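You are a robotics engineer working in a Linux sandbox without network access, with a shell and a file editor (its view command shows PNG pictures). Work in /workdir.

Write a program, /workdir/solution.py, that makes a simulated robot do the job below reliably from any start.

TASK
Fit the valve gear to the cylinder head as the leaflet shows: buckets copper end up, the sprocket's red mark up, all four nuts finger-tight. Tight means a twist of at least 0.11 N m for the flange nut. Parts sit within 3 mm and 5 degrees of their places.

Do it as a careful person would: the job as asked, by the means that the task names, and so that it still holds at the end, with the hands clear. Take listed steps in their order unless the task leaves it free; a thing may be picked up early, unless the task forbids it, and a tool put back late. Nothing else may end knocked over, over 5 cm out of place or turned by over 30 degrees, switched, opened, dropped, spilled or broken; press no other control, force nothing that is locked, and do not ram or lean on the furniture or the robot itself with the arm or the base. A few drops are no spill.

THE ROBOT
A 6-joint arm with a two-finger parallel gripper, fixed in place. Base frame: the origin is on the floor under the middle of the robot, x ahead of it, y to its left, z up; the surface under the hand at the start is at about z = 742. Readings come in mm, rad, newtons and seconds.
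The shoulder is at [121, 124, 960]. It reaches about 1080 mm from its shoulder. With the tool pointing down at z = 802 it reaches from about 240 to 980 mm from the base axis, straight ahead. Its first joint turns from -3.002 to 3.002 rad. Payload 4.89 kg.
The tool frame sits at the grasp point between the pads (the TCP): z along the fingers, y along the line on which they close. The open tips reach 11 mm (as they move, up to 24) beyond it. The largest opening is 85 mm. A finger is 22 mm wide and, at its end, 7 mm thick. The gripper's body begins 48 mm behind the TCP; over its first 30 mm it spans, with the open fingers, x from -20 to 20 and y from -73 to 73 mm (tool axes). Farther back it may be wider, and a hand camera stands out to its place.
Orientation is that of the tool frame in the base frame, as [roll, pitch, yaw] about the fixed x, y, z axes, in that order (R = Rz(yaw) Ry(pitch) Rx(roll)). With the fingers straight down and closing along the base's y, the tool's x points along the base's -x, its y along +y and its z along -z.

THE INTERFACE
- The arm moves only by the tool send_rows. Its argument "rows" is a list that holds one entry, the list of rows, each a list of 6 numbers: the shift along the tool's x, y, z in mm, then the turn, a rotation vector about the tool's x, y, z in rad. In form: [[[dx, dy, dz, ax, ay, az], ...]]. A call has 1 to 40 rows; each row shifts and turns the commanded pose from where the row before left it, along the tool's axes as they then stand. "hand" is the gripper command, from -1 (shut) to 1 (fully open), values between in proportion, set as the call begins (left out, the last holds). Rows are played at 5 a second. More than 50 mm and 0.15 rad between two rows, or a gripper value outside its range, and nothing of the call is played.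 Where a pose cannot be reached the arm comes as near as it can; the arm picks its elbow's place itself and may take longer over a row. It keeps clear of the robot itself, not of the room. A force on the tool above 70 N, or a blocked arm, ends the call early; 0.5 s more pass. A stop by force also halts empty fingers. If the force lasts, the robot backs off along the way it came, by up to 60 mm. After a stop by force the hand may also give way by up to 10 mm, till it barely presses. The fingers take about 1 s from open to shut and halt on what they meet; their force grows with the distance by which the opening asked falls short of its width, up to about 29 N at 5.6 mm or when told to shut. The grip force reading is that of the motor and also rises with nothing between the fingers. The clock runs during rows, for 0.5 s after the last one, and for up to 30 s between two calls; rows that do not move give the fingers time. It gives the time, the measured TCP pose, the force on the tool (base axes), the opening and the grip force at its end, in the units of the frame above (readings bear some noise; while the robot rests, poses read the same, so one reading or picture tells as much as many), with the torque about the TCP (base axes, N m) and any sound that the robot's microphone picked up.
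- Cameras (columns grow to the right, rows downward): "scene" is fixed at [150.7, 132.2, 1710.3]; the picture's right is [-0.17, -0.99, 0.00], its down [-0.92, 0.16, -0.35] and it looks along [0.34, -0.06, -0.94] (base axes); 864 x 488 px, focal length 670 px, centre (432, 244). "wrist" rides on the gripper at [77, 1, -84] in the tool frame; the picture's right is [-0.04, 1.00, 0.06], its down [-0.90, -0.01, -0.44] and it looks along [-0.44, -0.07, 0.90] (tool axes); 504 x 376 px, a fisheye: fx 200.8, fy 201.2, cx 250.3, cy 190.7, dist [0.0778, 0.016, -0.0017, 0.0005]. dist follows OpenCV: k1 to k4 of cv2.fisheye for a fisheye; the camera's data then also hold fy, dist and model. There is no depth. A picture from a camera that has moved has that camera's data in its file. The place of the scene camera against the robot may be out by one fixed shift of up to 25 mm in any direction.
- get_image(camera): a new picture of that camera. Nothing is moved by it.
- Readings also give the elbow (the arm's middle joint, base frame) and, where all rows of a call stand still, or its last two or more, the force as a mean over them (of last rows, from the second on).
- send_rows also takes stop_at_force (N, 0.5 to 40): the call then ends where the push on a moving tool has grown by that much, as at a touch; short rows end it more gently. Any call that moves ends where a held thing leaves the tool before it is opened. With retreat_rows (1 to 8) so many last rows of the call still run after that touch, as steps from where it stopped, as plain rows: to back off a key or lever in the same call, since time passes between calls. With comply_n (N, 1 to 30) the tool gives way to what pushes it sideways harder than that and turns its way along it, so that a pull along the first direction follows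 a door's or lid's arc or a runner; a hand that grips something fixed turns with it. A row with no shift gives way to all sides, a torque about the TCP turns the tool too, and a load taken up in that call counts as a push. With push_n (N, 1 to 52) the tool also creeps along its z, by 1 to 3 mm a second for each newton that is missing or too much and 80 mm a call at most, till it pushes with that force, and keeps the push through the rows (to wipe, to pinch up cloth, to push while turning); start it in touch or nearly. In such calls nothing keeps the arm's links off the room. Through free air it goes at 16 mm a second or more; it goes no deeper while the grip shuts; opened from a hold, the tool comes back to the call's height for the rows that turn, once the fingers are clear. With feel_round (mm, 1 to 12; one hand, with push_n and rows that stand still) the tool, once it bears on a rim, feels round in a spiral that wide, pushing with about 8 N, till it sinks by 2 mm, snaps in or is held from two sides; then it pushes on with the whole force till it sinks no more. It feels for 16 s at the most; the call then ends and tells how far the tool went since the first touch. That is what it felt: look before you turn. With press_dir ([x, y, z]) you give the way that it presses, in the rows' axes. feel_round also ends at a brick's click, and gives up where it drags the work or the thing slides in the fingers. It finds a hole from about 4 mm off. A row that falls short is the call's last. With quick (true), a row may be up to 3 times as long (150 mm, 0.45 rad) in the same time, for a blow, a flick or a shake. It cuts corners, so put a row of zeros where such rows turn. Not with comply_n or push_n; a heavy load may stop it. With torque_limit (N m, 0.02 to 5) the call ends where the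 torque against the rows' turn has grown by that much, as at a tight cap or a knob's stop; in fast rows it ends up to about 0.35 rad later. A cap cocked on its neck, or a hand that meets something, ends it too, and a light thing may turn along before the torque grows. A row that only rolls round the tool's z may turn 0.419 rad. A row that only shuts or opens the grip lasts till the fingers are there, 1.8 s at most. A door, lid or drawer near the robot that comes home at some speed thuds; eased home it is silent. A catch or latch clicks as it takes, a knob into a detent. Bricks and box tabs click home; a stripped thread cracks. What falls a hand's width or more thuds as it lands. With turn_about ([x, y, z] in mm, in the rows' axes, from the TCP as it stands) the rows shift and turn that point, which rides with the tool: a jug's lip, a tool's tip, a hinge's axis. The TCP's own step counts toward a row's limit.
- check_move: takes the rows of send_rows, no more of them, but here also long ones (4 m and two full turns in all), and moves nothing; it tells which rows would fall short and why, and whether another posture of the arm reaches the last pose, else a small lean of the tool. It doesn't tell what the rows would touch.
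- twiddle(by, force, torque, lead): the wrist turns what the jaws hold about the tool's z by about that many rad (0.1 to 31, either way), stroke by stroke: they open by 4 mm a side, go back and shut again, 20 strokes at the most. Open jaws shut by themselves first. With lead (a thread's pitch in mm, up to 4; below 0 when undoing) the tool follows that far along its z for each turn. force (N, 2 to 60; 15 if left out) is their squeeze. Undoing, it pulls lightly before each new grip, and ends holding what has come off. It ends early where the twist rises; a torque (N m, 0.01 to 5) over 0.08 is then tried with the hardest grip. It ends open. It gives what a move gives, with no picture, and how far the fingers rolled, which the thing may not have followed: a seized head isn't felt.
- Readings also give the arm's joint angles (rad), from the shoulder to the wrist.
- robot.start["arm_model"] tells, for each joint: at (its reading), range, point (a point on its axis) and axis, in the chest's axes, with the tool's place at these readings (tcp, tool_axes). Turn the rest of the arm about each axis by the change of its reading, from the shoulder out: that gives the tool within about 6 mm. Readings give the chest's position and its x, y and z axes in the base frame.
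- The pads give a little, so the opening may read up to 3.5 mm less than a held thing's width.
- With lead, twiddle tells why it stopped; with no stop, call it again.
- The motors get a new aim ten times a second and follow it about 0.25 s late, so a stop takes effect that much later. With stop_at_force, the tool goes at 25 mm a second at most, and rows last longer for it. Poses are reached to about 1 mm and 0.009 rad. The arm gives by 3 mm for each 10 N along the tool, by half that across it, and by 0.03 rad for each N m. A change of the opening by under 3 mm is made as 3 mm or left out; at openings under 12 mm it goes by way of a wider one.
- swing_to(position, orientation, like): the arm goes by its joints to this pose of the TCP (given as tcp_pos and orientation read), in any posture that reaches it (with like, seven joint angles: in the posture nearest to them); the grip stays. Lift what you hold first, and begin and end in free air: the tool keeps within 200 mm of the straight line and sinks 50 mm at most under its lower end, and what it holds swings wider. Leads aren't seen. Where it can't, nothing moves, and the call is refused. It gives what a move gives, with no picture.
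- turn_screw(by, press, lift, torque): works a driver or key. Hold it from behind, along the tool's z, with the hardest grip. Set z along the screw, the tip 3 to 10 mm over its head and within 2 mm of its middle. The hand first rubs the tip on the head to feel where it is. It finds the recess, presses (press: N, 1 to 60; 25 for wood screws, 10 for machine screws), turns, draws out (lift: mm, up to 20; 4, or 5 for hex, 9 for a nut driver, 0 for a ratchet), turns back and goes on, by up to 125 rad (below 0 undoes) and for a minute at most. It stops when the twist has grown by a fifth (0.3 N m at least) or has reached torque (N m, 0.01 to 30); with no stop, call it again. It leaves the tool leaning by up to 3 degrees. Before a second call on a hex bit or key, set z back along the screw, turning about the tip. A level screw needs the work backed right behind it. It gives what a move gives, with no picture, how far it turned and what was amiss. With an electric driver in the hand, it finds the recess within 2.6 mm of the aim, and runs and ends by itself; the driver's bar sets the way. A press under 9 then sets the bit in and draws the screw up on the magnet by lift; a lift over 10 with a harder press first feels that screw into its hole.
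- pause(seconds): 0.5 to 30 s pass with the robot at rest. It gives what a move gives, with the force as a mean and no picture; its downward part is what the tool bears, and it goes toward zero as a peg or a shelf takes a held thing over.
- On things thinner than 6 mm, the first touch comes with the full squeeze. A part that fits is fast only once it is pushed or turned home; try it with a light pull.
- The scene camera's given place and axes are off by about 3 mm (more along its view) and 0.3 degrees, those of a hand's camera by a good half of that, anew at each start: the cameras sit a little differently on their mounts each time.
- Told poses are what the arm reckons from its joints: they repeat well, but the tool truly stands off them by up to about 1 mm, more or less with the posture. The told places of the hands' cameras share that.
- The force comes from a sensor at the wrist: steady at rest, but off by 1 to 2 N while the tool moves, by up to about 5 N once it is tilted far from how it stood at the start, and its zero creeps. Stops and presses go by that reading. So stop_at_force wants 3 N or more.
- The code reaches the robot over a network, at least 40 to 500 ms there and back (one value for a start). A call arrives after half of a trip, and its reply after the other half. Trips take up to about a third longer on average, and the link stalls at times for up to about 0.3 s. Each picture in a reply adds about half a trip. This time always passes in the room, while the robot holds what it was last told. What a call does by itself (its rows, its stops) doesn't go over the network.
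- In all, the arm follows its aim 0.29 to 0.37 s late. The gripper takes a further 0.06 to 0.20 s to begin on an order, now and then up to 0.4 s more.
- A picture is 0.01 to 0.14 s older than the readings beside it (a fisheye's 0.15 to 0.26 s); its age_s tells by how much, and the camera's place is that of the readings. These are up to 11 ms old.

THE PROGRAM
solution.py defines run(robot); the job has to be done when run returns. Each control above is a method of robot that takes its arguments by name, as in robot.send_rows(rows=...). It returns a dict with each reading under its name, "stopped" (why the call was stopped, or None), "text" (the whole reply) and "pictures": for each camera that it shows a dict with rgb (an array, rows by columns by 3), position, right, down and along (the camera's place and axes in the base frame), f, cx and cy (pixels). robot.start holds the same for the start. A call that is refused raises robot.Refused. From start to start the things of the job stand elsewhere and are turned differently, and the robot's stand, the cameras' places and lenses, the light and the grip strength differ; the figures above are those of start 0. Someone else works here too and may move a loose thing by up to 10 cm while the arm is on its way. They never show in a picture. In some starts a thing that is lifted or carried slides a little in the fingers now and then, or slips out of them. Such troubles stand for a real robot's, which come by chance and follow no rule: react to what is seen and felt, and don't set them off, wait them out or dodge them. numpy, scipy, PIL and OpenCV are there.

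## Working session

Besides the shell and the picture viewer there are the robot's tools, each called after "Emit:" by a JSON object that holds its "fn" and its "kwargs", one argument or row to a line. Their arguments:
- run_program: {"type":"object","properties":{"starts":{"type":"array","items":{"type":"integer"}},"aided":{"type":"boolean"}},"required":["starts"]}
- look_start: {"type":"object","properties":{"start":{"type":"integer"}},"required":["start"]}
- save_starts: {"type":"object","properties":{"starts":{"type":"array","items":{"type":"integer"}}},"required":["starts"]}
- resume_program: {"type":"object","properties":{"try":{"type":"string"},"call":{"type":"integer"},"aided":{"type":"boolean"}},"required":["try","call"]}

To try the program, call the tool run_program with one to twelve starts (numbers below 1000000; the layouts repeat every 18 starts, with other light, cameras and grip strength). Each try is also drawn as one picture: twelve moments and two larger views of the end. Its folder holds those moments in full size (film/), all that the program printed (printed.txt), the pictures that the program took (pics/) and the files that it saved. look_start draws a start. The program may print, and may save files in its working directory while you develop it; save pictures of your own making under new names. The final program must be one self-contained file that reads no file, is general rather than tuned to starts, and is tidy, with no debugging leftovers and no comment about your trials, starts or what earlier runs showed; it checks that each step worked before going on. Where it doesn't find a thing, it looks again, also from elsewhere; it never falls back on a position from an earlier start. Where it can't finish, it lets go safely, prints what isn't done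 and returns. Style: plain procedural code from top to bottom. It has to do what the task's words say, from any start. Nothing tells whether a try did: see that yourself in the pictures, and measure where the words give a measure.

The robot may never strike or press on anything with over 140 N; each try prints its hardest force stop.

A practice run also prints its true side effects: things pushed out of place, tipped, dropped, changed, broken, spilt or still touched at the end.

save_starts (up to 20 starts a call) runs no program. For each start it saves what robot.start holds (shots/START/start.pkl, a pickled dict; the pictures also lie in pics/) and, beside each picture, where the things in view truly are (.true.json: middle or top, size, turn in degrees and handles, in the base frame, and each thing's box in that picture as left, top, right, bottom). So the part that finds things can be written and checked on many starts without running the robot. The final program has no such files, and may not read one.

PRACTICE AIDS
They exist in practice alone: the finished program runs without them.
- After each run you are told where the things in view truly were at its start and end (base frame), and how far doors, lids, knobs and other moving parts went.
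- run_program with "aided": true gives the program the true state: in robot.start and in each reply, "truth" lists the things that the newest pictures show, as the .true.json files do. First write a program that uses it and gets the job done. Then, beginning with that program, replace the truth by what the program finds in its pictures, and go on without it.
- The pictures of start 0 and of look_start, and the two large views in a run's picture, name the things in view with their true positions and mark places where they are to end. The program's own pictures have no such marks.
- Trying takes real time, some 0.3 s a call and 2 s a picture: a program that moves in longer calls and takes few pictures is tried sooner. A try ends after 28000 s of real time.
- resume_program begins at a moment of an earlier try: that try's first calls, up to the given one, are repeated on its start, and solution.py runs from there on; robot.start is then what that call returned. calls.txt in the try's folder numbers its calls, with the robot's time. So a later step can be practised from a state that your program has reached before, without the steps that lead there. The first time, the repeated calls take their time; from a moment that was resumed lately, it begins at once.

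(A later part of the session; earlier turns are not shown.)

View /workdir/v/a.png

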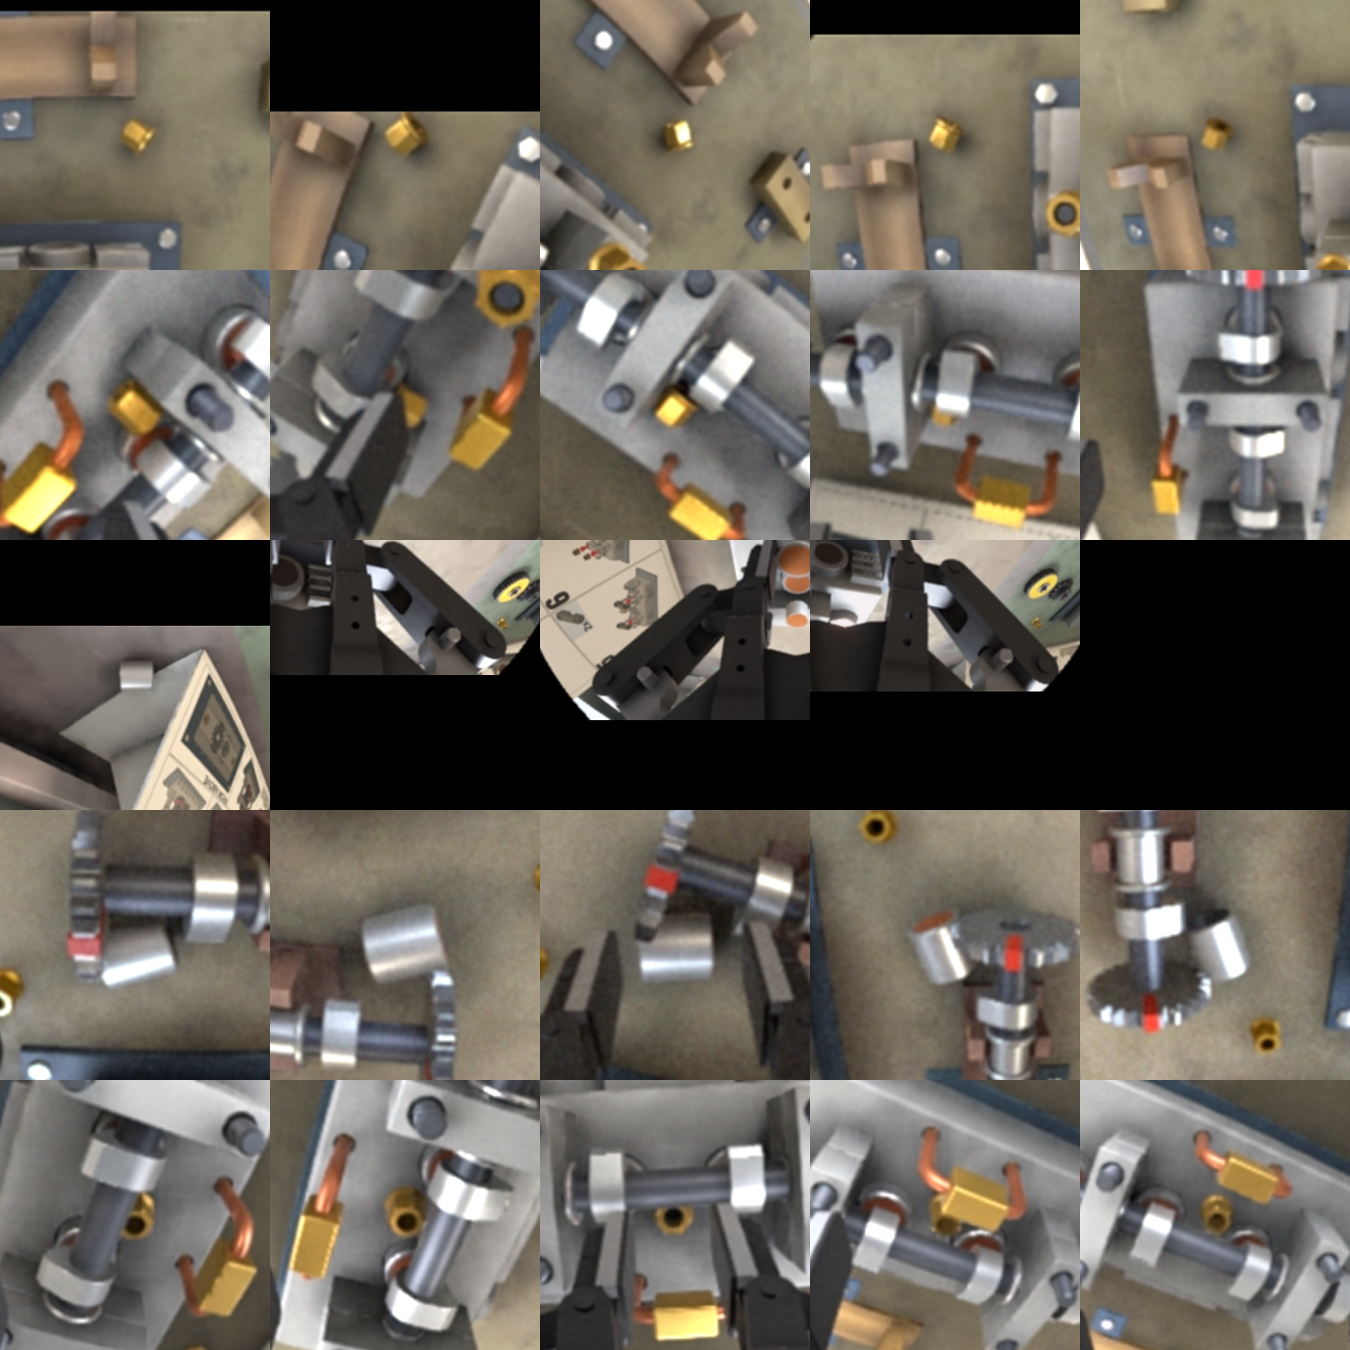

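```bash
cd /workdir && wc -l src/*.py && cat src/a_shapes.py src/b_vision.py
```

```text
  224 src/a_shapes.py
  243 src/b_vision.py
  145 src/c_arm.py
  264 src/d_find.py
  367 src/e_work.py
 1243 total
"""Fits the valve gear to the cylinder head: buckets, oil pipe, camshaft, caps, nuts.

Lengths are in mm and poses are 4 x 4 matrices. Once the head is found, all poses are in the
bench frame: its origin is the middle of the head's top face, x runs along the camshaft's
seat and y points away from the robot.
"""
from types import SimpleNamespace

import cv2
import numpy as np
from numpy.linalg import inv, norm
from scipy.spatial import cKDTree
from scipy.spatial.transform import Rotation

PI = np.pi
SAME = np.eye(4)
TABLE, PLATE = -52.0, -46.5


# ---------------------------------------------------------------- poses

def shift(x=0.0, y=0.0, z=0.0):
    pose = np.eye(4)
    pose[:3, 3] = x, y, z
    return pose


def turn(x=0.0, y=0.0, z=0.0):
    pose = np.eye(4)
    pose[:3, :3] = cv2.Rodrigues(np.array([x, y, z], float))[0]
    return pose


def nudge(step):
    return shift(*step[:3]) @ turn(*step[3:6])


def turn_of(pose):
    return Rotation.from_matrix(pose[:3, :3]).as_rotvec()


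def carried(pose, points):
    return np.asarray(points) @ pose[:3, :3].T + pose[:3, 3]


def unit(vectors):
    return vectors / (norm(vectors, axis=-1, keepdims=True) + 1e-9)


# ---------------------------------------------------------------- shapes
# A shape has convex solids, each a list of planes, and edge samples, each made of a point,
# a tangent and the normals of the two faces that meet there.

ALONG_X = turn(*[2 * PI / 3 / 3 ** 0.5] * 3)


def circle(radius, x=0.0, y=0.0, corners=24):
    angles = np.arange(corners) * 2 * PI / corners
    return np.c_[x + radius * np.cos(angles), y + radius * np.sin(angles)]


def oblong(x0, x1, y0, y1):
    return np.array([[x0, y0], [x1, y0], [x1, y1], [x0, y1]], float)


def mark(outline, z, facing=1):
    """The border of a hole or of a darker patch on a face that looks up or down."""
    sides = np.roll(outline, -1, 0) - outline
    ends = np.r_[0, np.cumsum(norm(sides, axis=1))]
    count = max(12, int(ends[-1] / 2))
    way = (np.arange(count) + 0.5) * ends[-1] / count
    side = np.searchsorted(ends, way) - 1
    edges = np.zeros((count, 4, 3))
    edges[:, 1, :2] = unit(sides)[side]
    edges[:, 0, :2] = outline[side] + edges[:, 1, :2] * (way - ends[side])[:, None]
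    edges[:, 0, 2] = z
    edges[:, 1] *= facing
    edges[:, 2, 2] = facing
    return {"edges": edges, "solids": []}


def prism(outline, low, high):
    """A convex, counter-clockwise outline drawn out along z."""
    up = np.array([0.0, 0.0, 1.0])
    corners = np.c_[outline, np.zeros(len(outline))]
    normals = np.cross(unit(np.roll(corners, -1, 0) - corners), up)
    rims = np.vstack([mark(outline, low, -1)["edges"], mark(outline, high)["edges"]])
    rims[:, 3] = np.cross(rims[:, 1], rims[:, 2])
    heights = np.linspace(low, high, int((high - low) / 2) + 2)[1:-1]
    posts = [[corner + z * up, up, normals[i - 1], normals[i]]
             for i, corner in enumerate(corners) for z in heights]
    planes = np.vstack([np.c_[normals, (normals * corners).sum(1)], [0, 0, 1, high], [0, 0, -1, -low]])
    return {"edges": np.vstack([rims, np.reshape(posts, (-1, 4, 3))]), "solids": [planes]}


def block(x0, x1, y0, y1, z0, z1):
    return prism(oblong(x0, x1, y0, y1), z0, z1)


def top_of(shape):
    heights = shape["edges"][:, 0, 2]
    return dict(shape, edges=shape["edges"][heights == heights.max()])


def bulk_of(shape):
    return dict(shape, edges=shape["edges"][:0])


def joined(shapes):
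    return {"edges": np.vstack([shape["edges"] for shape in shapes]),
            "solids": [solid for shape in shapes for solid in shape["solids"]]}


def posed(pose, shape):
    edges = shape["edges"] @ pose[:3, :3].T
    edges[:, 0] += pose[:3, 3]
    solids = []
    for planes in shape["solids"]:
        normals = planes[:, :3] @ pose[:3, :3].T
        solids.append(np.c_[normals, planes[:, 3] + normals @ pose[:3, 3]])
    return {"edges": edges, "solids": solids}


BORES = (-75.0, -25.0, 25.0, 75.0)
STUDS = [(x, y) for x in (-50.0, 50.0) for y in (-24.0, 24.0)]


def head_shape():
    shapes = [top_of(block(-97.2, 97.2, -41, 53.4, -46, 0)), top_of(block(-124, 124, -61.5, 61.5, TABLE, PLATE)),
              bulk_of(block(-97, 97, -53, -41, -40, -8))]
    shapes += [mark(circle(14, x), 0) for x in BORES]
    shapes += [mark(circle(3.6, x, 44.3), 0) for x in (-20, 20)]
    shapes += [bulk_of(block(x - 8, x + 8, -10, 10, 0, 15)) for x in (-50, 50)]
    for x, y in STUDS:
        shapes.append(top_of(block(x - 8, x + 8, *sorted(np.sign(y) * np.array([9.3, 33])), 0, 22)))
        shapes.append(prism(circle(3.85, x, y, 16), 20, 51))
        shapes.append(top_of(prism(circle(5.3, np.sign(x) * 115, np.sign(y) * 52.5, 12), -46, -42)))
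    return joined(shapes)


def bucket_shape():
    return joined([prism(circle(12.9, corners=32), -13.5, 13.5), mark(circle(10.6), 13.5), mark(circle(11), -13.5, -1)])


def pipe_shape():
    shapes = [block(-10.4, 10.4, -5.9, 5.9, 15, 29)]
    for side in (-1, 1):
        path = np.array([(20, -29), (20, 13.7), (17.6, 19.6), (11.5, 22), (9, 22)]) * [side, 1]
        for (x, z), (dx, dz) in zip(path, np.diff(path, axis=0)):
            tube = prism(circle(2.9, corners=16), 0, np.hypot(dx, dz))
            tube["edges"] = tube["edges"][tube["edges"][:, 1, 2] > 0]
            shapes.append(posed(shift(x, 0, z) @ turn(y=np.arctan2(dx, dz)), tube))
    return joined(shapes)


def camshaft_shape():
    lobe = np.vstack([circle(4.7, 11.2, corners=18)[[-2, -1, 0, 1, 2]], circle(11.3)[4:21]])
    shapes = [prism(circle(7.4), -89.5, 113.5), prism(circle(26), 106, 113), block(-2.7, 2.7, 10, 27.5, 105.5, 113.5)]
    shapes += [prism(circle(8.9), x - 9, x + 9) for x in (-50, 50)]
    shapes += [prism(circle(11.3), x - 1.3, x + 1.3) for x in (39.5, 60.5)]
    shapes += [posed(turn(z=nose), prism(lobe, x - 6, x + 6)) for x, nose in zip(BORES, (0.63, 2.59, 2.86, 0.46))]
    return posed(ALONG_X, joined(shapes))


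def cap_shape():
    cap = joined([block(-8, 8, -33, 33, -9, 9)]
                 + [mark(circle(4.2, 0, y), 9 * side, side) for y in (-24, 24) for side in (-1, 1)])
    points = cap["edges"][:, 0]
    arcs = posed(ALONG_X, prism(circle(9.3, 0, -9), -8, 8))["edges"]
    lips = block(-8, 8, -9.3, 9.3, -9, 0)["edges"]
    groove = np.vstack([arcs[(abs(arcs[:, 2, 0]) > 0.9) & (arcs[:, 0, 2] > -9)],
                        lips[(lips[:, 2, 2] < 0) & (lips[:, 1, 0] != 0)]]) * [[1], [1], [1], [-1]]
    return {"edges": np.vstack([cap["edges"][(abs(points[:, 1]) > 9.3) | (points[:, 2] > -8.9)], groove]),
            "solids": [block(-8, 8, y0, y1, z0, 9)["solids"][0] for y0, y1, z0 in ((-33, -9, -9), (-33, 33, 0), (9, 33, -9))]}


def nut_shape():
    return joined([prism(circle(8.3), -7, -5), prism(circle(6.7), -5.5, 7),
                   mark(circle(3.4), 7), mark(circle(3.4), -7, -1)])


def stand_shape(length, width, height, posts=()):
    """A wooden block, bolted down by two tabs."""
    shapes = [block(-length / 2, length / 2, -width / 2, width / 2, 0, height)]
    for side in (-1, 1):
        y = side * (width / 2 + 10)
        shapes += [top_of(block(-11, 11, y - 10, y + 10, 0, 3)), top_of(prism(circle(4.5, 0, y, 12), 3, 7))]
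        shapes += [block(x - 6, x + 6, 16 * side - 4, 16 * side + 4, height, 37) for x in posts]
    return joined(shapes)


def leaflet_shape():
    """The lower border of a sheet that leans back from its foot and is lighter than the bench."""
    edges = mark(oblong(-210, 210, 0, 290)[::-1], 0)["edges"]
    return posed(LEAFLET_LEAN, {"edges": edges[edges[:, 0, 1] < 150], "solids": []})


LEAFLET_LEAN = turn(x=1.105)
SHAPES = {"head": head_shape(), "bucket": bucket_shape(), "pipe": pipe_shape(), "camshaft": camshaft_shape(),
          "cap": cap_shape(), "nut": nut_shape(), "holder": stand_shape(70, 28, 16),
          "cradle": stand_shape(138, 42, 6, (-50, 50)), "leaflet": leaflet_shape()}

RED, COPPER, BRASS = 0.1, 0.72, 1.28
SPOTS = {"bucket": [(COPPER, np.c_[circle(7, corners=4), [13.5] * 4])],
         "nut": [(BRASS, np.c_[circle(5.2, corners=6), [5] * 6])],
         "pipe": [(COPPER, np.array([(x, 0, z) for x, z in ((-18, 19), (-14, 21.5), (14, 21.5), (18, 19))])),
                  (BRASS, np.c_[oblong(-6, 6, -3, 3), [25] * 4])],
         "camshaft": [(RED, np.array([(109.5, 0, 26)]))]}


def finger_reach(gap):
    return np.interp(gap, [30, 43, 66, 85], [24, 22, 17, 11])


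def hand_boxes(gap):
    """Boxes (x0, x1, y0, y1, z0, z1) round the fingers and the gripper's body, in the tool frame."""
    tip, half = finger_reach(gap), gap / 2
    boxes = [(-38, 38, -64, 64, -150, -75), (-20, 20, -half - 20, half + 20, -75, -48)]
    for thick, width, z0, z1 in ((7, 11, tip - 6, tip), (14, 11, tip - 40, tip - 6),
                                 (32, 18, tip - 62, tip - 40), (min(46, 74 - half), 20, -75, tip - 62)):
        boxes += [(-width, width, half, half + thick, z0, z1), (-width, width, -half - thick, -half, z0, z1)]
    return np.array(boxes)


# ---------------------------------------------------------------- pictures

def make_view(picture, tool=None, gap=85.0, gains=1.0):
    """A picture with its camera's pose and a mask of where it shows the room."""
    view = {key: picture[key] for key in ("f", "cx", "cy")}
    view.update(fy=picture.get("fy", picture["f"]), dist=picture.get("dist"), eye=SAME)
    rgb = np.asarray(picture["rgb"], np.float32)
    view["rgb"] = cv2.GaussianBlur(rgb, (0, 0), 0.6) * np.float32(gains * 100 / max(np.median(rgb), 10))
    eye = shift(*picture["position"])
    eye[:3, :3] = Rotation.from_matrix(np.array([picture[k] for k in ("right", "down", "along")]).T).as_matrix()
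    clear = np.zeros(rgb.shape[:2], np.uint8)
    clear[3:-3, 3:-3] = 1
    if tool is not None:
        clear *= cv2.circle(np.zeros_like(clear), (int(view["cx"]), int(view["cy"])), rgb.shape[1] // 2 - 6, 1, -1)
        view["mount"] = inv(tool) @ eye
        for box in hand_boxes(gap):
            spots = np.stack(np.meshgrid(*[np.linspace(*span, 5) for span in box.reshape(3, 2)]), -1)
            pixels = project(view, carried(inv(view["mount"]), spots.reshape(-1, 3)))
            cv2.fillConvexPoly(clear, cv2.convexHull(np.round(pixels).astype(np.int32)), 0)
    view.update(eye=eye, tool=tool, clear=clear, field=edge_field(view["rgb"]))
    return view


def project(view, points):
    q = (points - view["eye"][:3, 3]) @ view["eye"][:3, :3]
    if view["dist"] is None:
        scale = 1 / np.maximum(q[..., 2], 1)
    else:
        off = np.hypot(q[..., 0], q[..., 1]) + 1e-9
        angle = np.arctan2(off, q[..., 2])
        scale = angle * np.polyval([*view["dist"][::-1], 1], angle ** 2) / off
    return np.stack([view["cx"] + view["f"] * q[..., 0] * scale, view["cy"] + view["fy"] * q[..., 1] * scale], -1)


def sample(image, pixels, how=cv2.INTER_LINEAR):
    """The image's values at a list or a table of pixels; zero outside it."""
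    if pixels.size == 0:
        return np.zeros(pixels.shape[:-1] + image.shape[2:], image.dtype)
    if pixels.ndim == 2:
        return sample(image, pixels[None], how)[0]
    return cv2.remap(image, pixels.astype(np.float32), None, how)


def edge_field(rgb, blur=0.7):
    """Edge directions as vectors at twice their angle, of length near 1 on clear edges."""
    logs = np.log(np.maximum(rgb, 0) + 25)
    gx, gy = cv2.Scharr(logs, -1, 1, 0) / 32, cv2.Scharr(logs, -1, 0, 1) / 32
    mean = np.full((1, 3), 1 / 3)
    xx, yy, xy = [cv2.GaussianBlur(cv2.transform(p, mean), (0, 0), blur) for p in (gx * gx, gy * gy, gx * gy)]
    return np.dstack([xx - yy, 2 * xy]) / (xx + yy + 0.03 ** 2)[..., None]


def doubled(directions):
    x, y = np.moveaxis(unit(directions), -1, 0)
    return np.stack([x * x - y * y, 2 * x * y], -1)


def hidden(points, eye, solids):
    """Which points have one of the solids between them and the eye."""
    if not solids or not len(points):
        return np.zeros(len(points), bool)
    planes = np.vstack(solids)
    firsts = np.cumsum([0] + [len(solid) for solid in solids[:-1]])
    room = planes[:, 3] - 0.15 - points @ planes[:, :3].T
    rate = (eye - points) @ planes[:, :3].T + 1e-9
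    enter = np.maximum.reduceat(np.where(rate < 0, room / rate, 0), firsts, 1)
    leave = np.minimum.reduceat(np.where(rate > 0, room / rate, 1), firsts, 1)
    return (np.maximum(enter, 0) < np.minimum(leave, 1)).any(1)


def edges_facing(kind, pose, eye):
    """The edges, in the thing's own frame, that show from the eye."""
    edges = SHAPES[kind]["edges"]
    eye = carried(inv(pose), eye)
    front = np.einsum("nk,nfk->nf", eye - edges[:, 0], edges[:, 2:]) > 0
    sharp = (edges[:, 2] * edges[:, 3]).sum(1) < 0.7
    end_on = abs((unit(eye - edges[:, 0]) * edges[:, 1]).sum(1)) > 0.95
    edges = edges[front.any(1) & (sharp | ~front.all(1)) & ~end_on]
    return edges[~hidden(edges[:, 0], eye, SHAPES[kind]["solids"])]


def edges_seen(view, kind, pose, screens):
    edges = edges_facing(kind, pose, view["eye"][:3, 3])
    points = carried(pose, edges[:, 0])
    clear = sample(view["clear"], project(view, points), cv2.INTER_NEAREST) > 0
    return edges[clear & ~hidden(points, view["eye"][:3, 3], screens)]


def edge_pixels(view, pose, edges):
    """Where edges lie in a picture, and the directions across them."""
    pixels = project(view, carried(pose, edges[:, 0]))
    along = project(view, carried(pose, edges[:, 0] + 0.2 * edges[:, 1])) - pixels
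    return pixels, unit(along[:, ::-1] * [1, -1])


def agreement(view, pose, edges):
    pixels, across = edge_pixels(view, pose, edges)
    votes = (sample(view["field"], pixels) * doubled(across)).sum(1)
    inside, outside = [sample(view["rgb"], pixels + side * across)[:, 1:].sum(1) for side in (0.5, -0.5)]
    return np.where((inside > 1.15 * outside) & ~edges[:, 3].any(1), -abs(votes), votes)


def match(views, kind, pose, screens=()):
    """How well the pictures bear out a thing's edges: near 0 by chance, 1 at best."""
    votes = np.concatenate([agreement(view, pose, edges_seen(view, kind, pose, screens)) for view in views])
    return votes.sum() / (len(votes) + 5)


def tints(rgb):
    """Colours as complex numbers: how much redder than green, and how much greener than blue."""
    logs = np.log(np.maximum(rgb, 0) + 10)
    return logs[..., 0] - logs[..., 1] + 1j * (logs[..., 1] - logs[..., 2])


def likeness(rgb, hue):
    tint = tints(rgb)
    return np.minimum(abs(tint) / 0.65, 1) ** 2 * np.exp(-((np.angle(tint) - hue) / 0.3) ** 2)


def colour_match(views, kind, pose):
    """How well a thing's coloured spots show their colours, each in its best picture."""
    return np.mean([np.max([likeness(sample(view["rgb"], project(view, carried(pose, spots))), hue)
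                            for view in views], 0).mean() for hue, spots in SPOTS[kind]])


def trace(view, pose, edges, reach):
    """Pairs edge points with the strongest step in the picture within reach pixels."""
    pixels, across = edge_pixels(view, pose, edges)
    offsets = np.arange(-reach - 1, reach + 1.01, 0.25)
    values = sample(view["rgb"], pixels[:, None] + offsets[:, None] * across[:, None], cv2.INTER_CUBIC)
    changes, offsets = values[:, 4:] - values[:, :-4], offsets[3:-3]
    is_mark = ~edges[:, 3].any(1)
    steps = norm(changes, axis=2) * ~(is_mark[:, None] & (changes[..., 1:].sum(2) > 0))
    before, here, after = steps[:, :-2], steps[:, 1:-1], steps[:, 2:]
    peaks = np.sqrt(here) * ((here >= before) & (here >= after) & (here > 5)) / (1 + (offsets / reach) ** 2)
    found = peaks.max(1) > 0
    at = np.arange(len(edges)), peaks.argmax(1)
    fine = 0.125 * (before[at] - after[at]) / np.minimum(before[at] - 2 * here[at] + after[at], -1e-6)
    pixels = pixels + (offsets[at[1]] + fine)[:, None] * across
    return edges[found, 0], pixels[found], across[found]


def misfit(view, pose, traced):
    points, pixels, across = traced
    return ((project(view, carried(pose, points)) - pixels) * across).sum(1)


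def adjust(arrange, kind, spread, screens=(), reaches=(4, 3, 2, 1.5, 1.5)):
    """The numbers for which arrange(numbers), a list of (view, pose), fits the pictures best.

    spread tells how far from zero each number is likely to be; where it is zero, the number stays.
    """
    basis = np.diag(np.array(spread, float))[np.nonzero(spread)]
    values = np.zeros(len(basis))
    for stage, reach in enumerate(reaches):
        pairs = arrange(values @ basis)
        if stage % 3 == 0:
            edges = [edges_seen(view, kind, pose, screens) for view, pose in pairs]
        traces = [trace(view, pose, seen, reach) for (view, pose), seen in zip(pairs, edges)]
        errors = np.array([np.concatenate([misfit(*pair, traced) for pair, traced in zip(arrange(v @ basis), traces)])
                           for v in [values, *(values + 0.001 * np.eye(len(basis)))]])
        slopes = (errors[1:] - errors[0]) / 0.001
        step = np.zeros(len(basis))
        for _ in range(8):
            weighted = slopes / (1 + ((errors[0] + step @ slopes) / (reach / 4)) ** 2)
            step = -np.linalg.solve(weighted @ slopes.T + np.eye(len(basis)), weighted @ errors[0] + values)
        values += step
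    return values @ basis


def stirred(pose, step):
    """The pose shifted along, and turned in place about, the axes of the frame that it is given in."""
    return shift(*pose[:3, 3]) @ nudge(step) @ shift(*-pose[:3, 3]) @ pose


def fit(views, kind, pose, spread, screens=(), reaches=(4, 3, 2, 1.5, 1.5)):
    step = adjust(lambda v: [(view, stirred(pose, v)) for view in views], kind, spread, screens, reaches)
    return stirred(pose, step)


def level_grid(area, cell, z):
    x, y = np.meshgrid(np.arange(area[0], area[1], cell), np.arange(area[2], area[3], cell))
    return np.dstack([x, y, np.full_like(x, z, float)])


def from_above(views, area, cell, z, work=np.copy):
    """A map of the level z; each cell comes from the picture that looks most squarely down on it."""
    grid = level_grid(area, cell, z)
    chart, best = None, np.full(grid.shape[:2], np.inf)
    for view in views:
        pixels = project(view, grid)
        layer = work(cv2.remap(view["rgb"], pixels.astype(np.float32), None, cv2.INTER_LINEAR,
                               borderMode=cv2.BORDER_REPLICATE))
        chart = np.zeros_like(layer) if chart is None else chart
        slant = np.hypot(grid[..., 0] - view["eye"][0, 3], grid[..., 1] - view["eye"][1, 3])
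        better = (slant < best) & (sample(view["clear"], pixels, cv2.INTER_NEAREST) > 0)
        chart[better], best[better] = layer[better], slant[better]
    return chart


def sweep(views, kind, rest, area, count, headings=(0, 2 * PI), cell=1.5):
    """The likeliest poses of a thing that lies like rest, anywhere in the area, turned any way."""
    edges = edges_facing(kind, rest, rest[:3, 3] + [0.1, 0.1, 400])
    edges = edges[np.random.default_rng(0).permutation(len(edges))[:200]]
    points = carried(rest, edges[:, 0])
    wanted = doubled(edges[:, 1] @ rest[:2, :3].T) @ [-1, 1j]
    radius = norm(points[:, :2], axis=1).max() + 3
    margin = int(radius / cell) + 2
    wide = np.array(area) + margin * cell * np.array([-1, 1, -1, 1])
    layer = np.unique(np.round((points[:, 2].max() - points[:, 2]) / (4 * cell)), return_inverse=True)[1]
    charts = [from_above(views, wide, cell, points[layer == i, 2].mean(), edge_field).view(np.complex64)[..., 0]
              for i in range(layer.max() + 1)]
    busy = cv2.dilate(abs(charts[np.bincount(layer).argmax()]), np.ones((int(30 / cell),) * 2)) > 0.6
    row, column = np.nonzero(busy[margin:-margin, margin:-margin])
    for hue, spots in SPOTS.get(kind, ()):
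        spots = carried(rest, spots)
        points = np.vstack([spots, points])
        wanted = np.r_[[4.0] * len(spots), wanted]
        layer = np.r_[[len(charts)] * len(spots), layer]
        charts.append(likeness(from_above(views, wide, cell, spots[:, 2].mean()), hue))
    turning = 2 * (np.arange(len(points)) >= len(points) - len(edges))
    columns, charts, found = busy.shape[1], np.array(charts, np.complex64).ravel(), []
    for heading in np.linspace(*headings, int(np.ptp(headings) * radius / (2.5 * cell)) + 1, endpoint=False):
        offsets = np.round(carried(turn(z=heading), points)[:, :2] / cell).astype(int) @ [1, columns] + layer * busy.size
        weights = (wanted * np.exp(-1j * turning * heading)).astype(np.complex64)
        cells = (row + margin) * columns + column + margin
        scores = np.zeros(len(cells), np.float32)
        for i, (offset, weight) in enumerate(zip(offsets, weights)):
            scores += (charts[cells + offset] * weight).real
            if i % 32 == 31 and len(cells) > 200 * count:
                keep = np.argpartition(-scores, len(cells) // 8)[:len(cells) // 8]
                cells, scores = cells[keep], scores[keep]
        found.append(np.c_[scores, wide[0] + cells % columns * cell, wide[2] + cells // columns * cell,
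                           np.full(len(cells), heading)])
    found, poses = np.vstack(found), []
    while len(found) and len(poses) < count:
        _, x, y, heading = found[found[:, 0].argmax()]
        poses.append(shift(x, y) @ turn(z=heading) @ rest)
        other_way = (np.cos(found[:, 3] - heading) < 0.5) & (np.ptp(headings) > 4)
        found = found[(np.hypot(found[:, 1] - x, found[:, 2] - y) > 7 * cell) | other_way]
    return poses
```

```bash
cd /workdir && cat src/c_arm.py src/d_find.py
```

```text
# ---------------------------------------------------------------- the arm

DOWN = turn(z=PI / 2) @ turn(y=PI)  # fingers down and closing along x, camera toward the robot
TRAVEL = 105.0                      # height of the TCP that clears the studs
LANE = 45.0                         # up to this y the hand may turn without meeting a leaflet
STILL = [0.0] * 6


class Trouble(Exception):
    """A step did not work."""


def note(job, reply):
    tool = shift(*reply["tcp_pos"])
    tool[:3, :3] = Rotation.from_euler("xyz", reply["orientation"]).as_matrix()
    job.tool, job.gap = inv(job.bench) @ tool, reply["finger_gap"]


def outward(job, pose):
    return (pose[:3, 3] - carried(inv(job.bench), job.pivot)) * [1, 1, 0]


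def easy_heading(job, pose):
    """The hand's heading at which the last joint stands in the middle of its range."""
    x, y, _ = outward(job, pose)
    return np.arctan2(-x, y) - np.arcsin(min(133 / np.hypot(x, y), 1))


def posture(job, pose):
    """A tool pose as position, lean and heading, the heading within the last joint's range."""
    lean = unit(np.cross([0, 0, -1], pose[:3, 2])) * np.arccos(np.clip(-pose[2, 2], -1, 1))
    level = turn(*-lean) @ pose @ inv(DOWN)
    easy = easy_heading(job, pose)
    return np.r_[pose[:3, 3], lean[:2], easy + (np.arctan2(level[1, 0], level[0, 0]) - easy + PI) % (2 * PI) - PI]


def rows_through(job, poses, stride, spin=0.14):
    rows, here = [], job.tool
    for pose in poses:
        start, end = posture(job, here), posture(job, pose)
        way = end - start
        count = int(max(norm(way[:3]) / stride, (norm(way[3:5]) + abs(way[5])) / spin)) + 1
        for x, y, z, lean_x, lean_y, heading in np.linspace(start, end, count + 1)[1:]:
            there = shift(x, y, z) @ turn(lean_x, lean_y) @ turn(z=heading) @ DOWN
            step, here = inv(here) @ there, there
            rows.append(np.r_[step[:3, 3], turn_of(step)].tolist())
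    return rows


def play(job, rows, **options):
    """Sends the rows. Returns whether a touch, if one was asked for, ended them."""
    for first in range(0, len(rows), 40):
        reply = job.robot.send_rows(rows=[rows[first:first + 40]], **options)
        note(job, reply)
        if reply["stopped"] and "as much as was asked" in reply["stopped"]:
            return True
        if reply["stopped"]:
            raise Trouble(reply["stopped"])
    return False


def move(job, poses, stride=45.0, **options):
    if play(job, rows_through(job, poses, stride) + [STILL] * 2, **options):
        raise Trouble("the hand met something")
    if norm(job.tool[:3, 3] - poses[-1][:3, 3]) > 15:
        raise Trouble("the arm fell short")


def creep(job, way, stride, force):
    """Shifts the hand without turning it. Returns whether it met that force."""
    count = int(norm(way) / stride) + 1
    return play(job, [[*(np.array(way) @ job.tool[:3, :3] / count).tolist(), 0, 0, 0]] * count, stop_at_force=force)


def can_reach(job, poses):
    return "would fall short" not in job.robot.check_move(rows=[rows_through(job, poses, 120, 0.45)[:40]])


def settle(job, pose, point):
    """The arm stops a little off its aim: brings a point of the tool frame right over its place."""
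    for within in (0.4, 0.45, 0.5, 0.6, 0.7, 0.8):
        miss = carried(pose - job.tool, point) * [1, 1, 0]
        if norm(miss) < within:
            return
        if creep(job, miss - 0.25 * unit(miss), 5, 8):
            raise Trouble("the hand met something")


def hand_for(gap):
    return float(min(gap / 42.5 - 1, 1))


def set_gap(job, gap):
    note(job, job.robot.send_rows(rows=[[STILL]], hand=hand_for(gap)))


def raised(pose, height=TRAVEL):
    """The pose lifted to the height, and further where the hand leans."""
    return shift(z=max(height + 60 * (1 + pose[2, 2]) - pose[2, 3], 0)) @ pose


def in_lane(pose):
    return shift(y=min(LANE - pose[1, 3], 0)) @ pose


def route(start, end, height=TRAVEL):
    """Straight up, then across to above the end, turning only in the lane."""
    start, end = raised(start, height), raised(end, height)
    if norm(start[:2, 3] - end[:2, 3]) < 25 and norm(turn_of(inv(start) @ end)) < 0.3:
        return [start, end]
    return [start] + [in_lane(stop) for stop in (start, end) if stop[1, 3] > LANE] + [end]


def clearance(points, tool, gap):
    """The least distance from the points to the hand, its camera and the wrist."""
    boxes = np.vstack([hand_boxes(gap), (30, 104, -28, 28, -135, -76), (-55, 55, -55, 55, -310, -150)])
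    local = carried(inv(tool), points)
    local = local[(abs(local - [25, 0, -140]) < [100, 95, 190]).all(1), None]
    beyond = np.maximum(boxes[:, 0::2] - local, local - boxes[:, 1::2])
    return (norm(np.maximum(beyond, 0), axis=2) + np.minimum(beyond.max(2), 0)).min(initial=20)


def room(points, tool, gap):
    """The hand's clearance at a pose and on its way there."""
    above = raised(tool)
    stops = [tool, (tool + above) / 2, above, (above + in_lane(above)) / 2, in_lane(above)]
    return min([clearance(points, stop, gap) for stop in stops] + [carried(tool, (104, 0, -76))[2] - TABLE])


def look(job):
    picture = job.robot.get_image(camera="wrist")["pictures"]["wrist"]
    view = make_view(picture, job.bench @ job.tool, job.gap, job.gains)
    return dict(view, eye=inv(job.bench) @ view["eye"] @ job.camera_fix, tool=job.tool)


def viewpoint(x, y, z, heading=0.0, tilt=0.0):
    """The tool pose that puts the hand's camera at about this place."""
    return shift(x, y, z) @ turn(z=heading) @ DOWN @ turn(y=tilt) @ shift(-80, 0, 83)


def look_from(job, pose):
    move(job, [raised(job.tool), pose] if job.tool[2, 3] < TRAVEL - 3 else [pose], hand=1)
    return look(job)


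# ---------------------------------------------------------------- finding things

AREA = (-420, 460, -242, 260)
WIDE_AREA = (-560, 480, -242, 300)
# Places for the camera: x, y and the hand's heading.
SURVEY = [(40, -160, 0), (290, -150, 0), (290, 0, 0), (230, 100, 1.5), (50, 100, 1.5), (-130, 100, 1.5),
          (40, 10, 0), (-230, 10, 0), (-230, -150, 0)]
SECOND_SURVEY = [(-420, -150, 0), (-420, 0, 0), (-280, 90, -1.5), (-40, 110, -1.5), (150, 110, -1.5),
                 (420, -20, 0), (400, -150, 0), (170, -90, 0), (-90, -90, 0)]
HEAD_SURVEY = [(60, -80, 0), (-60, -80, 0), (-140, 0, -1.5), (-50, 0, -1.5), (50, 0, 1.5), (140, 0, 1.5)]

# The ways in which a thing can lie on a level face, the right way up first,
# each with the angle through which it has to turn before it looks the same again.
RESTS = {
    "holder": [(SAME, PI)],
    "cradle": [(SAME, PI)],
    "camshaft": [(shift(z=34), 2 * PI), (shift(z=18) @ turn(y=-0.08), 2 * PI)],
    "pipe": [(shift(z=33), PI), (shift(z=5.3) @ turn(x=1.53), 2 * PI)],
    "cap": [(shift(z=9), PI), (shift(z=8) @ turn(y=PI / 2), 2 * PI), (shift(z=9) @ turn(y=PI), PI)],
    "bucket": [(shift(z=13.5), 0), (shift(z=13) @ turn(y=PI / 2), 2 * PI), (shift(z=13.5) @ turn(y=PI), 0)],
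    "nut": [(shift(z=7), 0), (shift(z=7.4) @ turn(y=1.73), 2 * PI), (shift(z=7) @ turn(y=PI), 0)],
}
ROUND = ("bucket", "nut")
LEAST_MATCH = {"head": 0.42, "leaflet": 0.35, "holder": 0.35, "cradle": 0.2, "camshaft": 0.33,
               "pipe": 0.28, "cap": 0.4, "bucket": 0.34, "nut": 0.35}


def screens(job, but=None):
    return [solid for thing in job.things if thing is not but for solid in posed(thing.pose, SHAPES[thing.kind])["solids"]]


def outline_points(kind, pose):
    return carried(pose, SHAPES[kind]["edges"][:, 0])


def obstacles(job, but=None):
    points = np.vstack(job.clutter + [outline_points(thing.kind, thing.pose) for thing in job.things if thing is not but])
    return points[np.unique(np.round(points / 4), axis=0, return_index=True)[1]]


def nearest_views(views, pose, count):
    return sorted(views, key=lambda view: norm(view["eye"][:3, 3] - pose[:3, 3]))[:count]


def around(spot, reach):
    return np.repeat(spot[:2], 2) + np.array([-1, 1, -1, 1]) * reach


def head_in(view, area):
    poses = [fit([view], "head", pose, [5, 5, 15, 0, 0, 0.05], reaches=(6, 5, 4, 3, 2))
             for pose in sweep([view], "head", SAME, area, 5, cell=2.5)]
    best = max(poses, key=lambda pose: match([view], "head", pose), default=None)
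    return best if poses and match([view], "head", best) > LEAST_MATCH["head"] else None


def rebase(job, frame):
    job.bench, job.tool = job.bench @ frame, inv(frame) @ job.tool


def find_head(job):
    """Looks for the head where the scene camera shows it, then all over the bench."""
    scene = make_view(job.robot.start["pictures"]["scene"])
    guess = head_in(dict(scene, eye=inv(job.bench) @ scene["eye"]), (-800, 800, 50, 850))
    places = [turn(z=bearing) @ shift(y=540) for bearing in (0, -0.45, -0.9, -1.35, 0.45, 0.9, 1.35)]
    for place in places if guess is None else [guess] + places:
        move(job, [raised(job.tool, 310), place @ viewpoint(0, -110, 393)])
        head = head_in(look(job), around(place[:2, 3], 260))
        if head is not None:
            return rebase(job, head)
    raise Trouble("the cylinder head is not to be seen")


def calibrate(job):
    """Measures the head's pose, the camera's seat on the hand and the colour of the light."""
    move(job, [viewpoint(0, -80, 393)])
    views = [look_from(job, viewpoint(*spot)) for spot in (
        (0, -60, 290), (0, -10, 190), (-20, 0, 190, -1.57), (-90, 0, 170, -1.57, -0.3),
        (20, 0, 190, 1.57), (90, 0, 170, 1.57, -0.3), (0, -140, 200))]

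    def arrange(values):
        return [(dict(view, eye=view["eye"] @ nudge(values[6:])), nudge(values)) for view in views]

    values = adjust(arrange, "head", [5, 5, 10, 0.002, 0.002, 0.05, 4, 4, 4, 0.01, 0.01, 0.01],
                    reaches=(7, 6, 5, 4, 3, 3, 2, 1.5, 1.5, 1.5))
    if min(match([view], "head", pose) for view, pose in arrange(values)) < LEAST_MATCH["head"]:
        raise Trouble("the pictures of the head do not agree")
    view, head = arrange(values)[0]
    grey = sample(view["rgb"], project(view, carried(head, level_grid((-8, 8, -30, 30), 4, 0)))).mean((0, 1))
    job.gains, job.camera_fix = grey.mean() / grey, nudge(values[6:])
    rebase(job, head)
    job.things = [SimpleNamespace(kind="head", pose=SAME, loose=False)]


def roll_by_mark(views, pose):
    """The camshaft's pose, rolled so that its red mark lies where the pictures show red."""
    poses = [pose @ turn(x=roll) for roll in np.arange(-PI, PI, 0.06)]
    bar = np.array([(x, 0, z) for x in (105.5, 113.5) for z in (14, 20, 26)])
    red = [sum(likeness(sample(view["rgb"], project(view, carried(rolled, bar))), RED).sum() for view in views)
           for rolled in poses]
    return poses[np.argmax(np.roll(red, 1) + red + np.roll(red, -1))]


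def is_upright(pose):
    return pose[2, 2] > 0.7


def underside(kind, pose):
    return outline_points(kind, pose)[:, 2].min()


def looseness(kind, pose, resting=True):
    """How far a thing's pose may be off: less so where it rests on a face of known height."""
    if kind == "camshaft":
        return [3, 3, 5, 0.1, 0.1, 0.05]
    spin = 0 if kind in ROUND and abs(pose[2, 2]) > 0.99 else 0.1
    return [3, 3, 0.5, 0.01, 0.01, spin] if resting else [3, 3, 4, 0.2, 0.2, spin]


def smooth_back(views, pose):
    """How evenly lit a cap's upper face is between its holes: not so where the groove lies on top."""
    spots = carried(pose, level_grid((-3, 4, -15, 16), 3, 9))
    shades = [np.ptp(np.log(sample(view["rgb"], project(view, spots)).sum((1, 2)) + 1)) for view in views]
    return np.clip(1.7 - 8 * np.median(shades), 0, 1)


def merit(views, kind, pose, solids):
    """How sure it is that the thing lies there; zero where its edges or its colours are missing."""
    edges = match(views, kind, pose, solids)
    colour = colour_match(views, kind, pose) if kind in SPOTS else 0.7
    if kind == "cap" and is_upright(pose):
        colour = smooth_back(views, pose)
    colour_shows = kind in ("nut", "pipe") or (kind == "bucket" and is_upright(pose))
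    on_bench = pose[1, 3] > AREA[2] and underside(kind, pose) > TABLE - (20 if kind == "camshaft" else 5)
    if edges < LEAST_MATCH[kind] or (colour_shows and colour < 0.25) or not on_bench:
        return 0.0
    return edges + 0.3 * colour


def overlaps(job, kind, pose):
    """Whether a thing at this pose would reach well into one that is already known."""
    points = outline_points(kind, pose)[::5]
    core = (points + points.mean(0)) / 2
    core = core[core[:, 2] >= np.median(core[:, 2])]
    inside = [(core @ planes[:, :3].T < planes[:, 3] + 1).all(1) for planes in screens(job)]
    return np.any(inside, 0).mean() > 0.25


def guesses(views, kind, area, rests, levels=(TABLE,), count=12):
    """Rough poses at which a thing of this kind may lie in the area."""
    cell = 2.0 if kind in ("camshaft", "cradle", "holder") else 1.5
    poses = [pose for level in levels for rest, span in rests
             for pose in sweep(views, kind, shift(z=level) @ rest, area, count, (0, span), cell)]
    return poses + [shift(z=PLATE - TABLE) @ pose for pose in poses if (abs(pose[:3, 3] - [0, 0, -40]) < [125, 62, 9]).all()]


def sightings(job, views, kind, poses, resting=True):
    """The things that the pictures bear out near the poses, the surest first."""
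    solids, things = screens(job), []
    for pose in poses:
        if not overlaps(job, kind, pose):
            near = nearest_views(views, pose, 3 if resting else 5)
            pose = roll_by_mark(near, pose) if kind == "camshaft" else pose
            if not resting:
                pose = fit(near, kind, pose, looseness(kind, pose, False), solids, (7, 6, 5))
            pose = fit(near, kind, pose, looseness(kind, pose, resting), solids)
            things.append(SimpleNamespace(kind=kind, pose=pose, score=merit(near, kind, pose, solids), loose=kind in SEATS))
    things = sorted((thing for thing in things if thing.score and not overlaps(job, kind, thing.pose)),
                    key=lambda thing: -thing.score)
    return [thing for i, thing in enumerate(things) if all(apart(thing.pose, other.pose) > 12 for other in things[:i])]


def apart(pose, other):
    return norm((pose - other)[:3, 3])


def is_unmoved(thing, old):
    return thing.kind == old.kind and apart(thing.pose, old.pose) < 4 and thing.pose[:3, 2] @ old.pose[:3, 2] > 0.9


def examine(job, kind, pose):
    """Looks at a supposed part closely from all sides and, if it is there, notes how it lies."""
    points, views = np.vstack([obstacles(job), outline_points(kind, pose)]), []
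    for heading in easy_heading(job, pose) + np.array([2.3, 0.8, -0.8, -2.3, 0]):
        tools = [shift(*pose[:3, 3]) @ shift(z=height) @ turn(z=heading) @ DOWN for height in (55, 100, 150, 250)]
        tools = [tool for tool in tools if room(points, tool, 85) > 6]
        if tools and len(views) < 4 and can_reach(job, route(job.tool, tools[0]) + tools[:1]):
            move(job, route(job.tool, tools[0]) + tools[:1], hand=1)
            views.append(look(job))
    if views:
        poses = [pose] + guesses(views, kind, around(pose[:2, 3], 20), RESTS[kind], [max(underside(kind, pose), TABLE)], 6)
        job.things += [thing for thing in sightings(job, views, kind, poses, False)
                       if apart(thing.pose, pose) < 25 and thing.score > LEAST_MATCH[kind] + 0.15][:1]


def chart_surroundings(job, views):
    """Notes what the hand has to keep clear of: fixtures, leaflets and the neighbours' things."""
    for kind in ("holder", "cradle"):
        job.things += sightings(job, views, kind, guesses(views, kind, AREA, RESTS[kind], count=6))[:1]
    job.clutter = [block(-97, 97, -55, -41, -40, -6)["edges"][:, 0]]
    for area in ((-800, -380, 60, 280), (-250, 250, 60, 280), (330, 800, 40, 280)):
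        for pose in sweep(views, "leaflet", shift(z=TABLE), area, 1, (-0.6, 0.6), 3):
            near = nearest_views(views, pose, 3)
            pose = fit(near, "leaflet", pose, [5, 5, 0, 0, 0, 0.05])
            if match(near, "leaflet", pose) > LEAST_MATCH["leaflet"]:
                job.clutter.append(carried(pose @ LEAFLET_LEAN, level_grid((-210, 211, 0, 301), 15, 0)).reshape(-1, 3))
    area = (-560, 620, -250, 160)
    gaudy = (abs(tints(from_above(views, area, 4, TABLE + 25))) > 0.65).astype(np.uint8)
    gaudy = cv2.morphologyEx(gaudy, cv2.MORPH_OPEN, np.ones((11, 11)))
    job.clutter.append(level_grid(area, 4, TABLE + 32)[cv2.morphologyEx(gaudy, cv2.MORPH_GRADIENT, np.ones((2, 2))) > 0])


def missing(job, kind):
    return len(SEATS[kind]) - sum(thing.kind == kind for thing in job.things)


def admit(job, things, is_plain=lambda thing: False):
    """Takes sighted parts for what is missing, after a closer look unless the case is plain."""
    doubts = 0
    for thing in things:
        # The nuts beyond this job's end of the bench belong to the gearbox.
        foreign = thing.kind == "nut" and thing.pose[0, 3] < -290
        if missing(job, thing.kind) and not foreign and not overlaps(job, thing.kind, thing.pose):
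            if is_plain(thing):
                job.things.append(thing)
            elif doubts < 3:
                examine(job, thing.kind, thing.pose)
                doubts += 1


def changed_spots(job, views):
    """The places where the bench looks different from how it did at first, the plainest first."""
    then, now = [np.log(cv2.GaussianBlur(from_above(some, WIDE_AREA, 3, TABLE + 8), (0, 0), 0.8) + 20)
                 for some in (job.first_views, views[:len(SURVEY)])]
    change = cv2.GaussianBlur(abs(now - then - cv2.blur(now - then, (31, 31))).max(2), (0, 0), 2)
    peaks = (change == cv2.dilate(change, np.ones((11, 11)))) & (change > 0.08)
    return level_grid(WIDE_AREA, 3, TABLE)[peaks][np.argsort(-change[peaks])][:24]


def survey(job, wanted, thorough=False):
    """Finds the parts that are not fitted yet, and searches on if one of the wanted kind has fallen."""
    before = [thing for thing in job.things if thing.loose]
    views = [look_from(job, viewpoint(x, y, 230, heading)) for x, y, heading in SURVEY + SECOND_SURVEY * thorough]
    job.things = [thing for thing in job.things if not thing.loose]
    first = not job.first_views
    if first:
        job.first_views = views[:len(SURVEY)]
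        chart_surroundings(job, views)
    for kind in ("camshaft", "pipe", "cap", "bucket", "nut"):
        if missing(job, kind):
            poses = guesses(views, kind, AREA, RESTS[kind][:2 if kind == "camshaft" else 1], count=10 * len(SEATS[kind]))
            poses += [thing.pose for thing in before if thing.kind == kind]
            admit(job, sightings(job, views, kind, poses),
                  lambda thing: first or any(is_unmoved(thing, old) for old in before if old is not job.part))
    if missing(job, wanted):
        close = [look_from(job, viewpoint(x, y, 190, heading)) for x, y, heading in HEAD_SURVEY]
        cocked = [(shift(z=10) @ turn(y=0.5), 2 * PI)] * (wanted in ROUND)
        poses = [seat @ turn(y=over) for seat in SEATS[wanted] for over in (0, PI)]
        poses += guesses(close, wanted, (-110, 110, -60, 60), RESTS[wanted] + cocked, (0, 8.5, 22, 40), 6)
        for spot in changed_spots(job, views):
            poses += guesses(nearest_views(views, shift(*spot), 4), wanted, around(spot, 25), RESTS[wanted],
                             (TABLE, TABLE + 11), 3)
        admit(job, sightings(job, views + close, wanted, poses, False))
```

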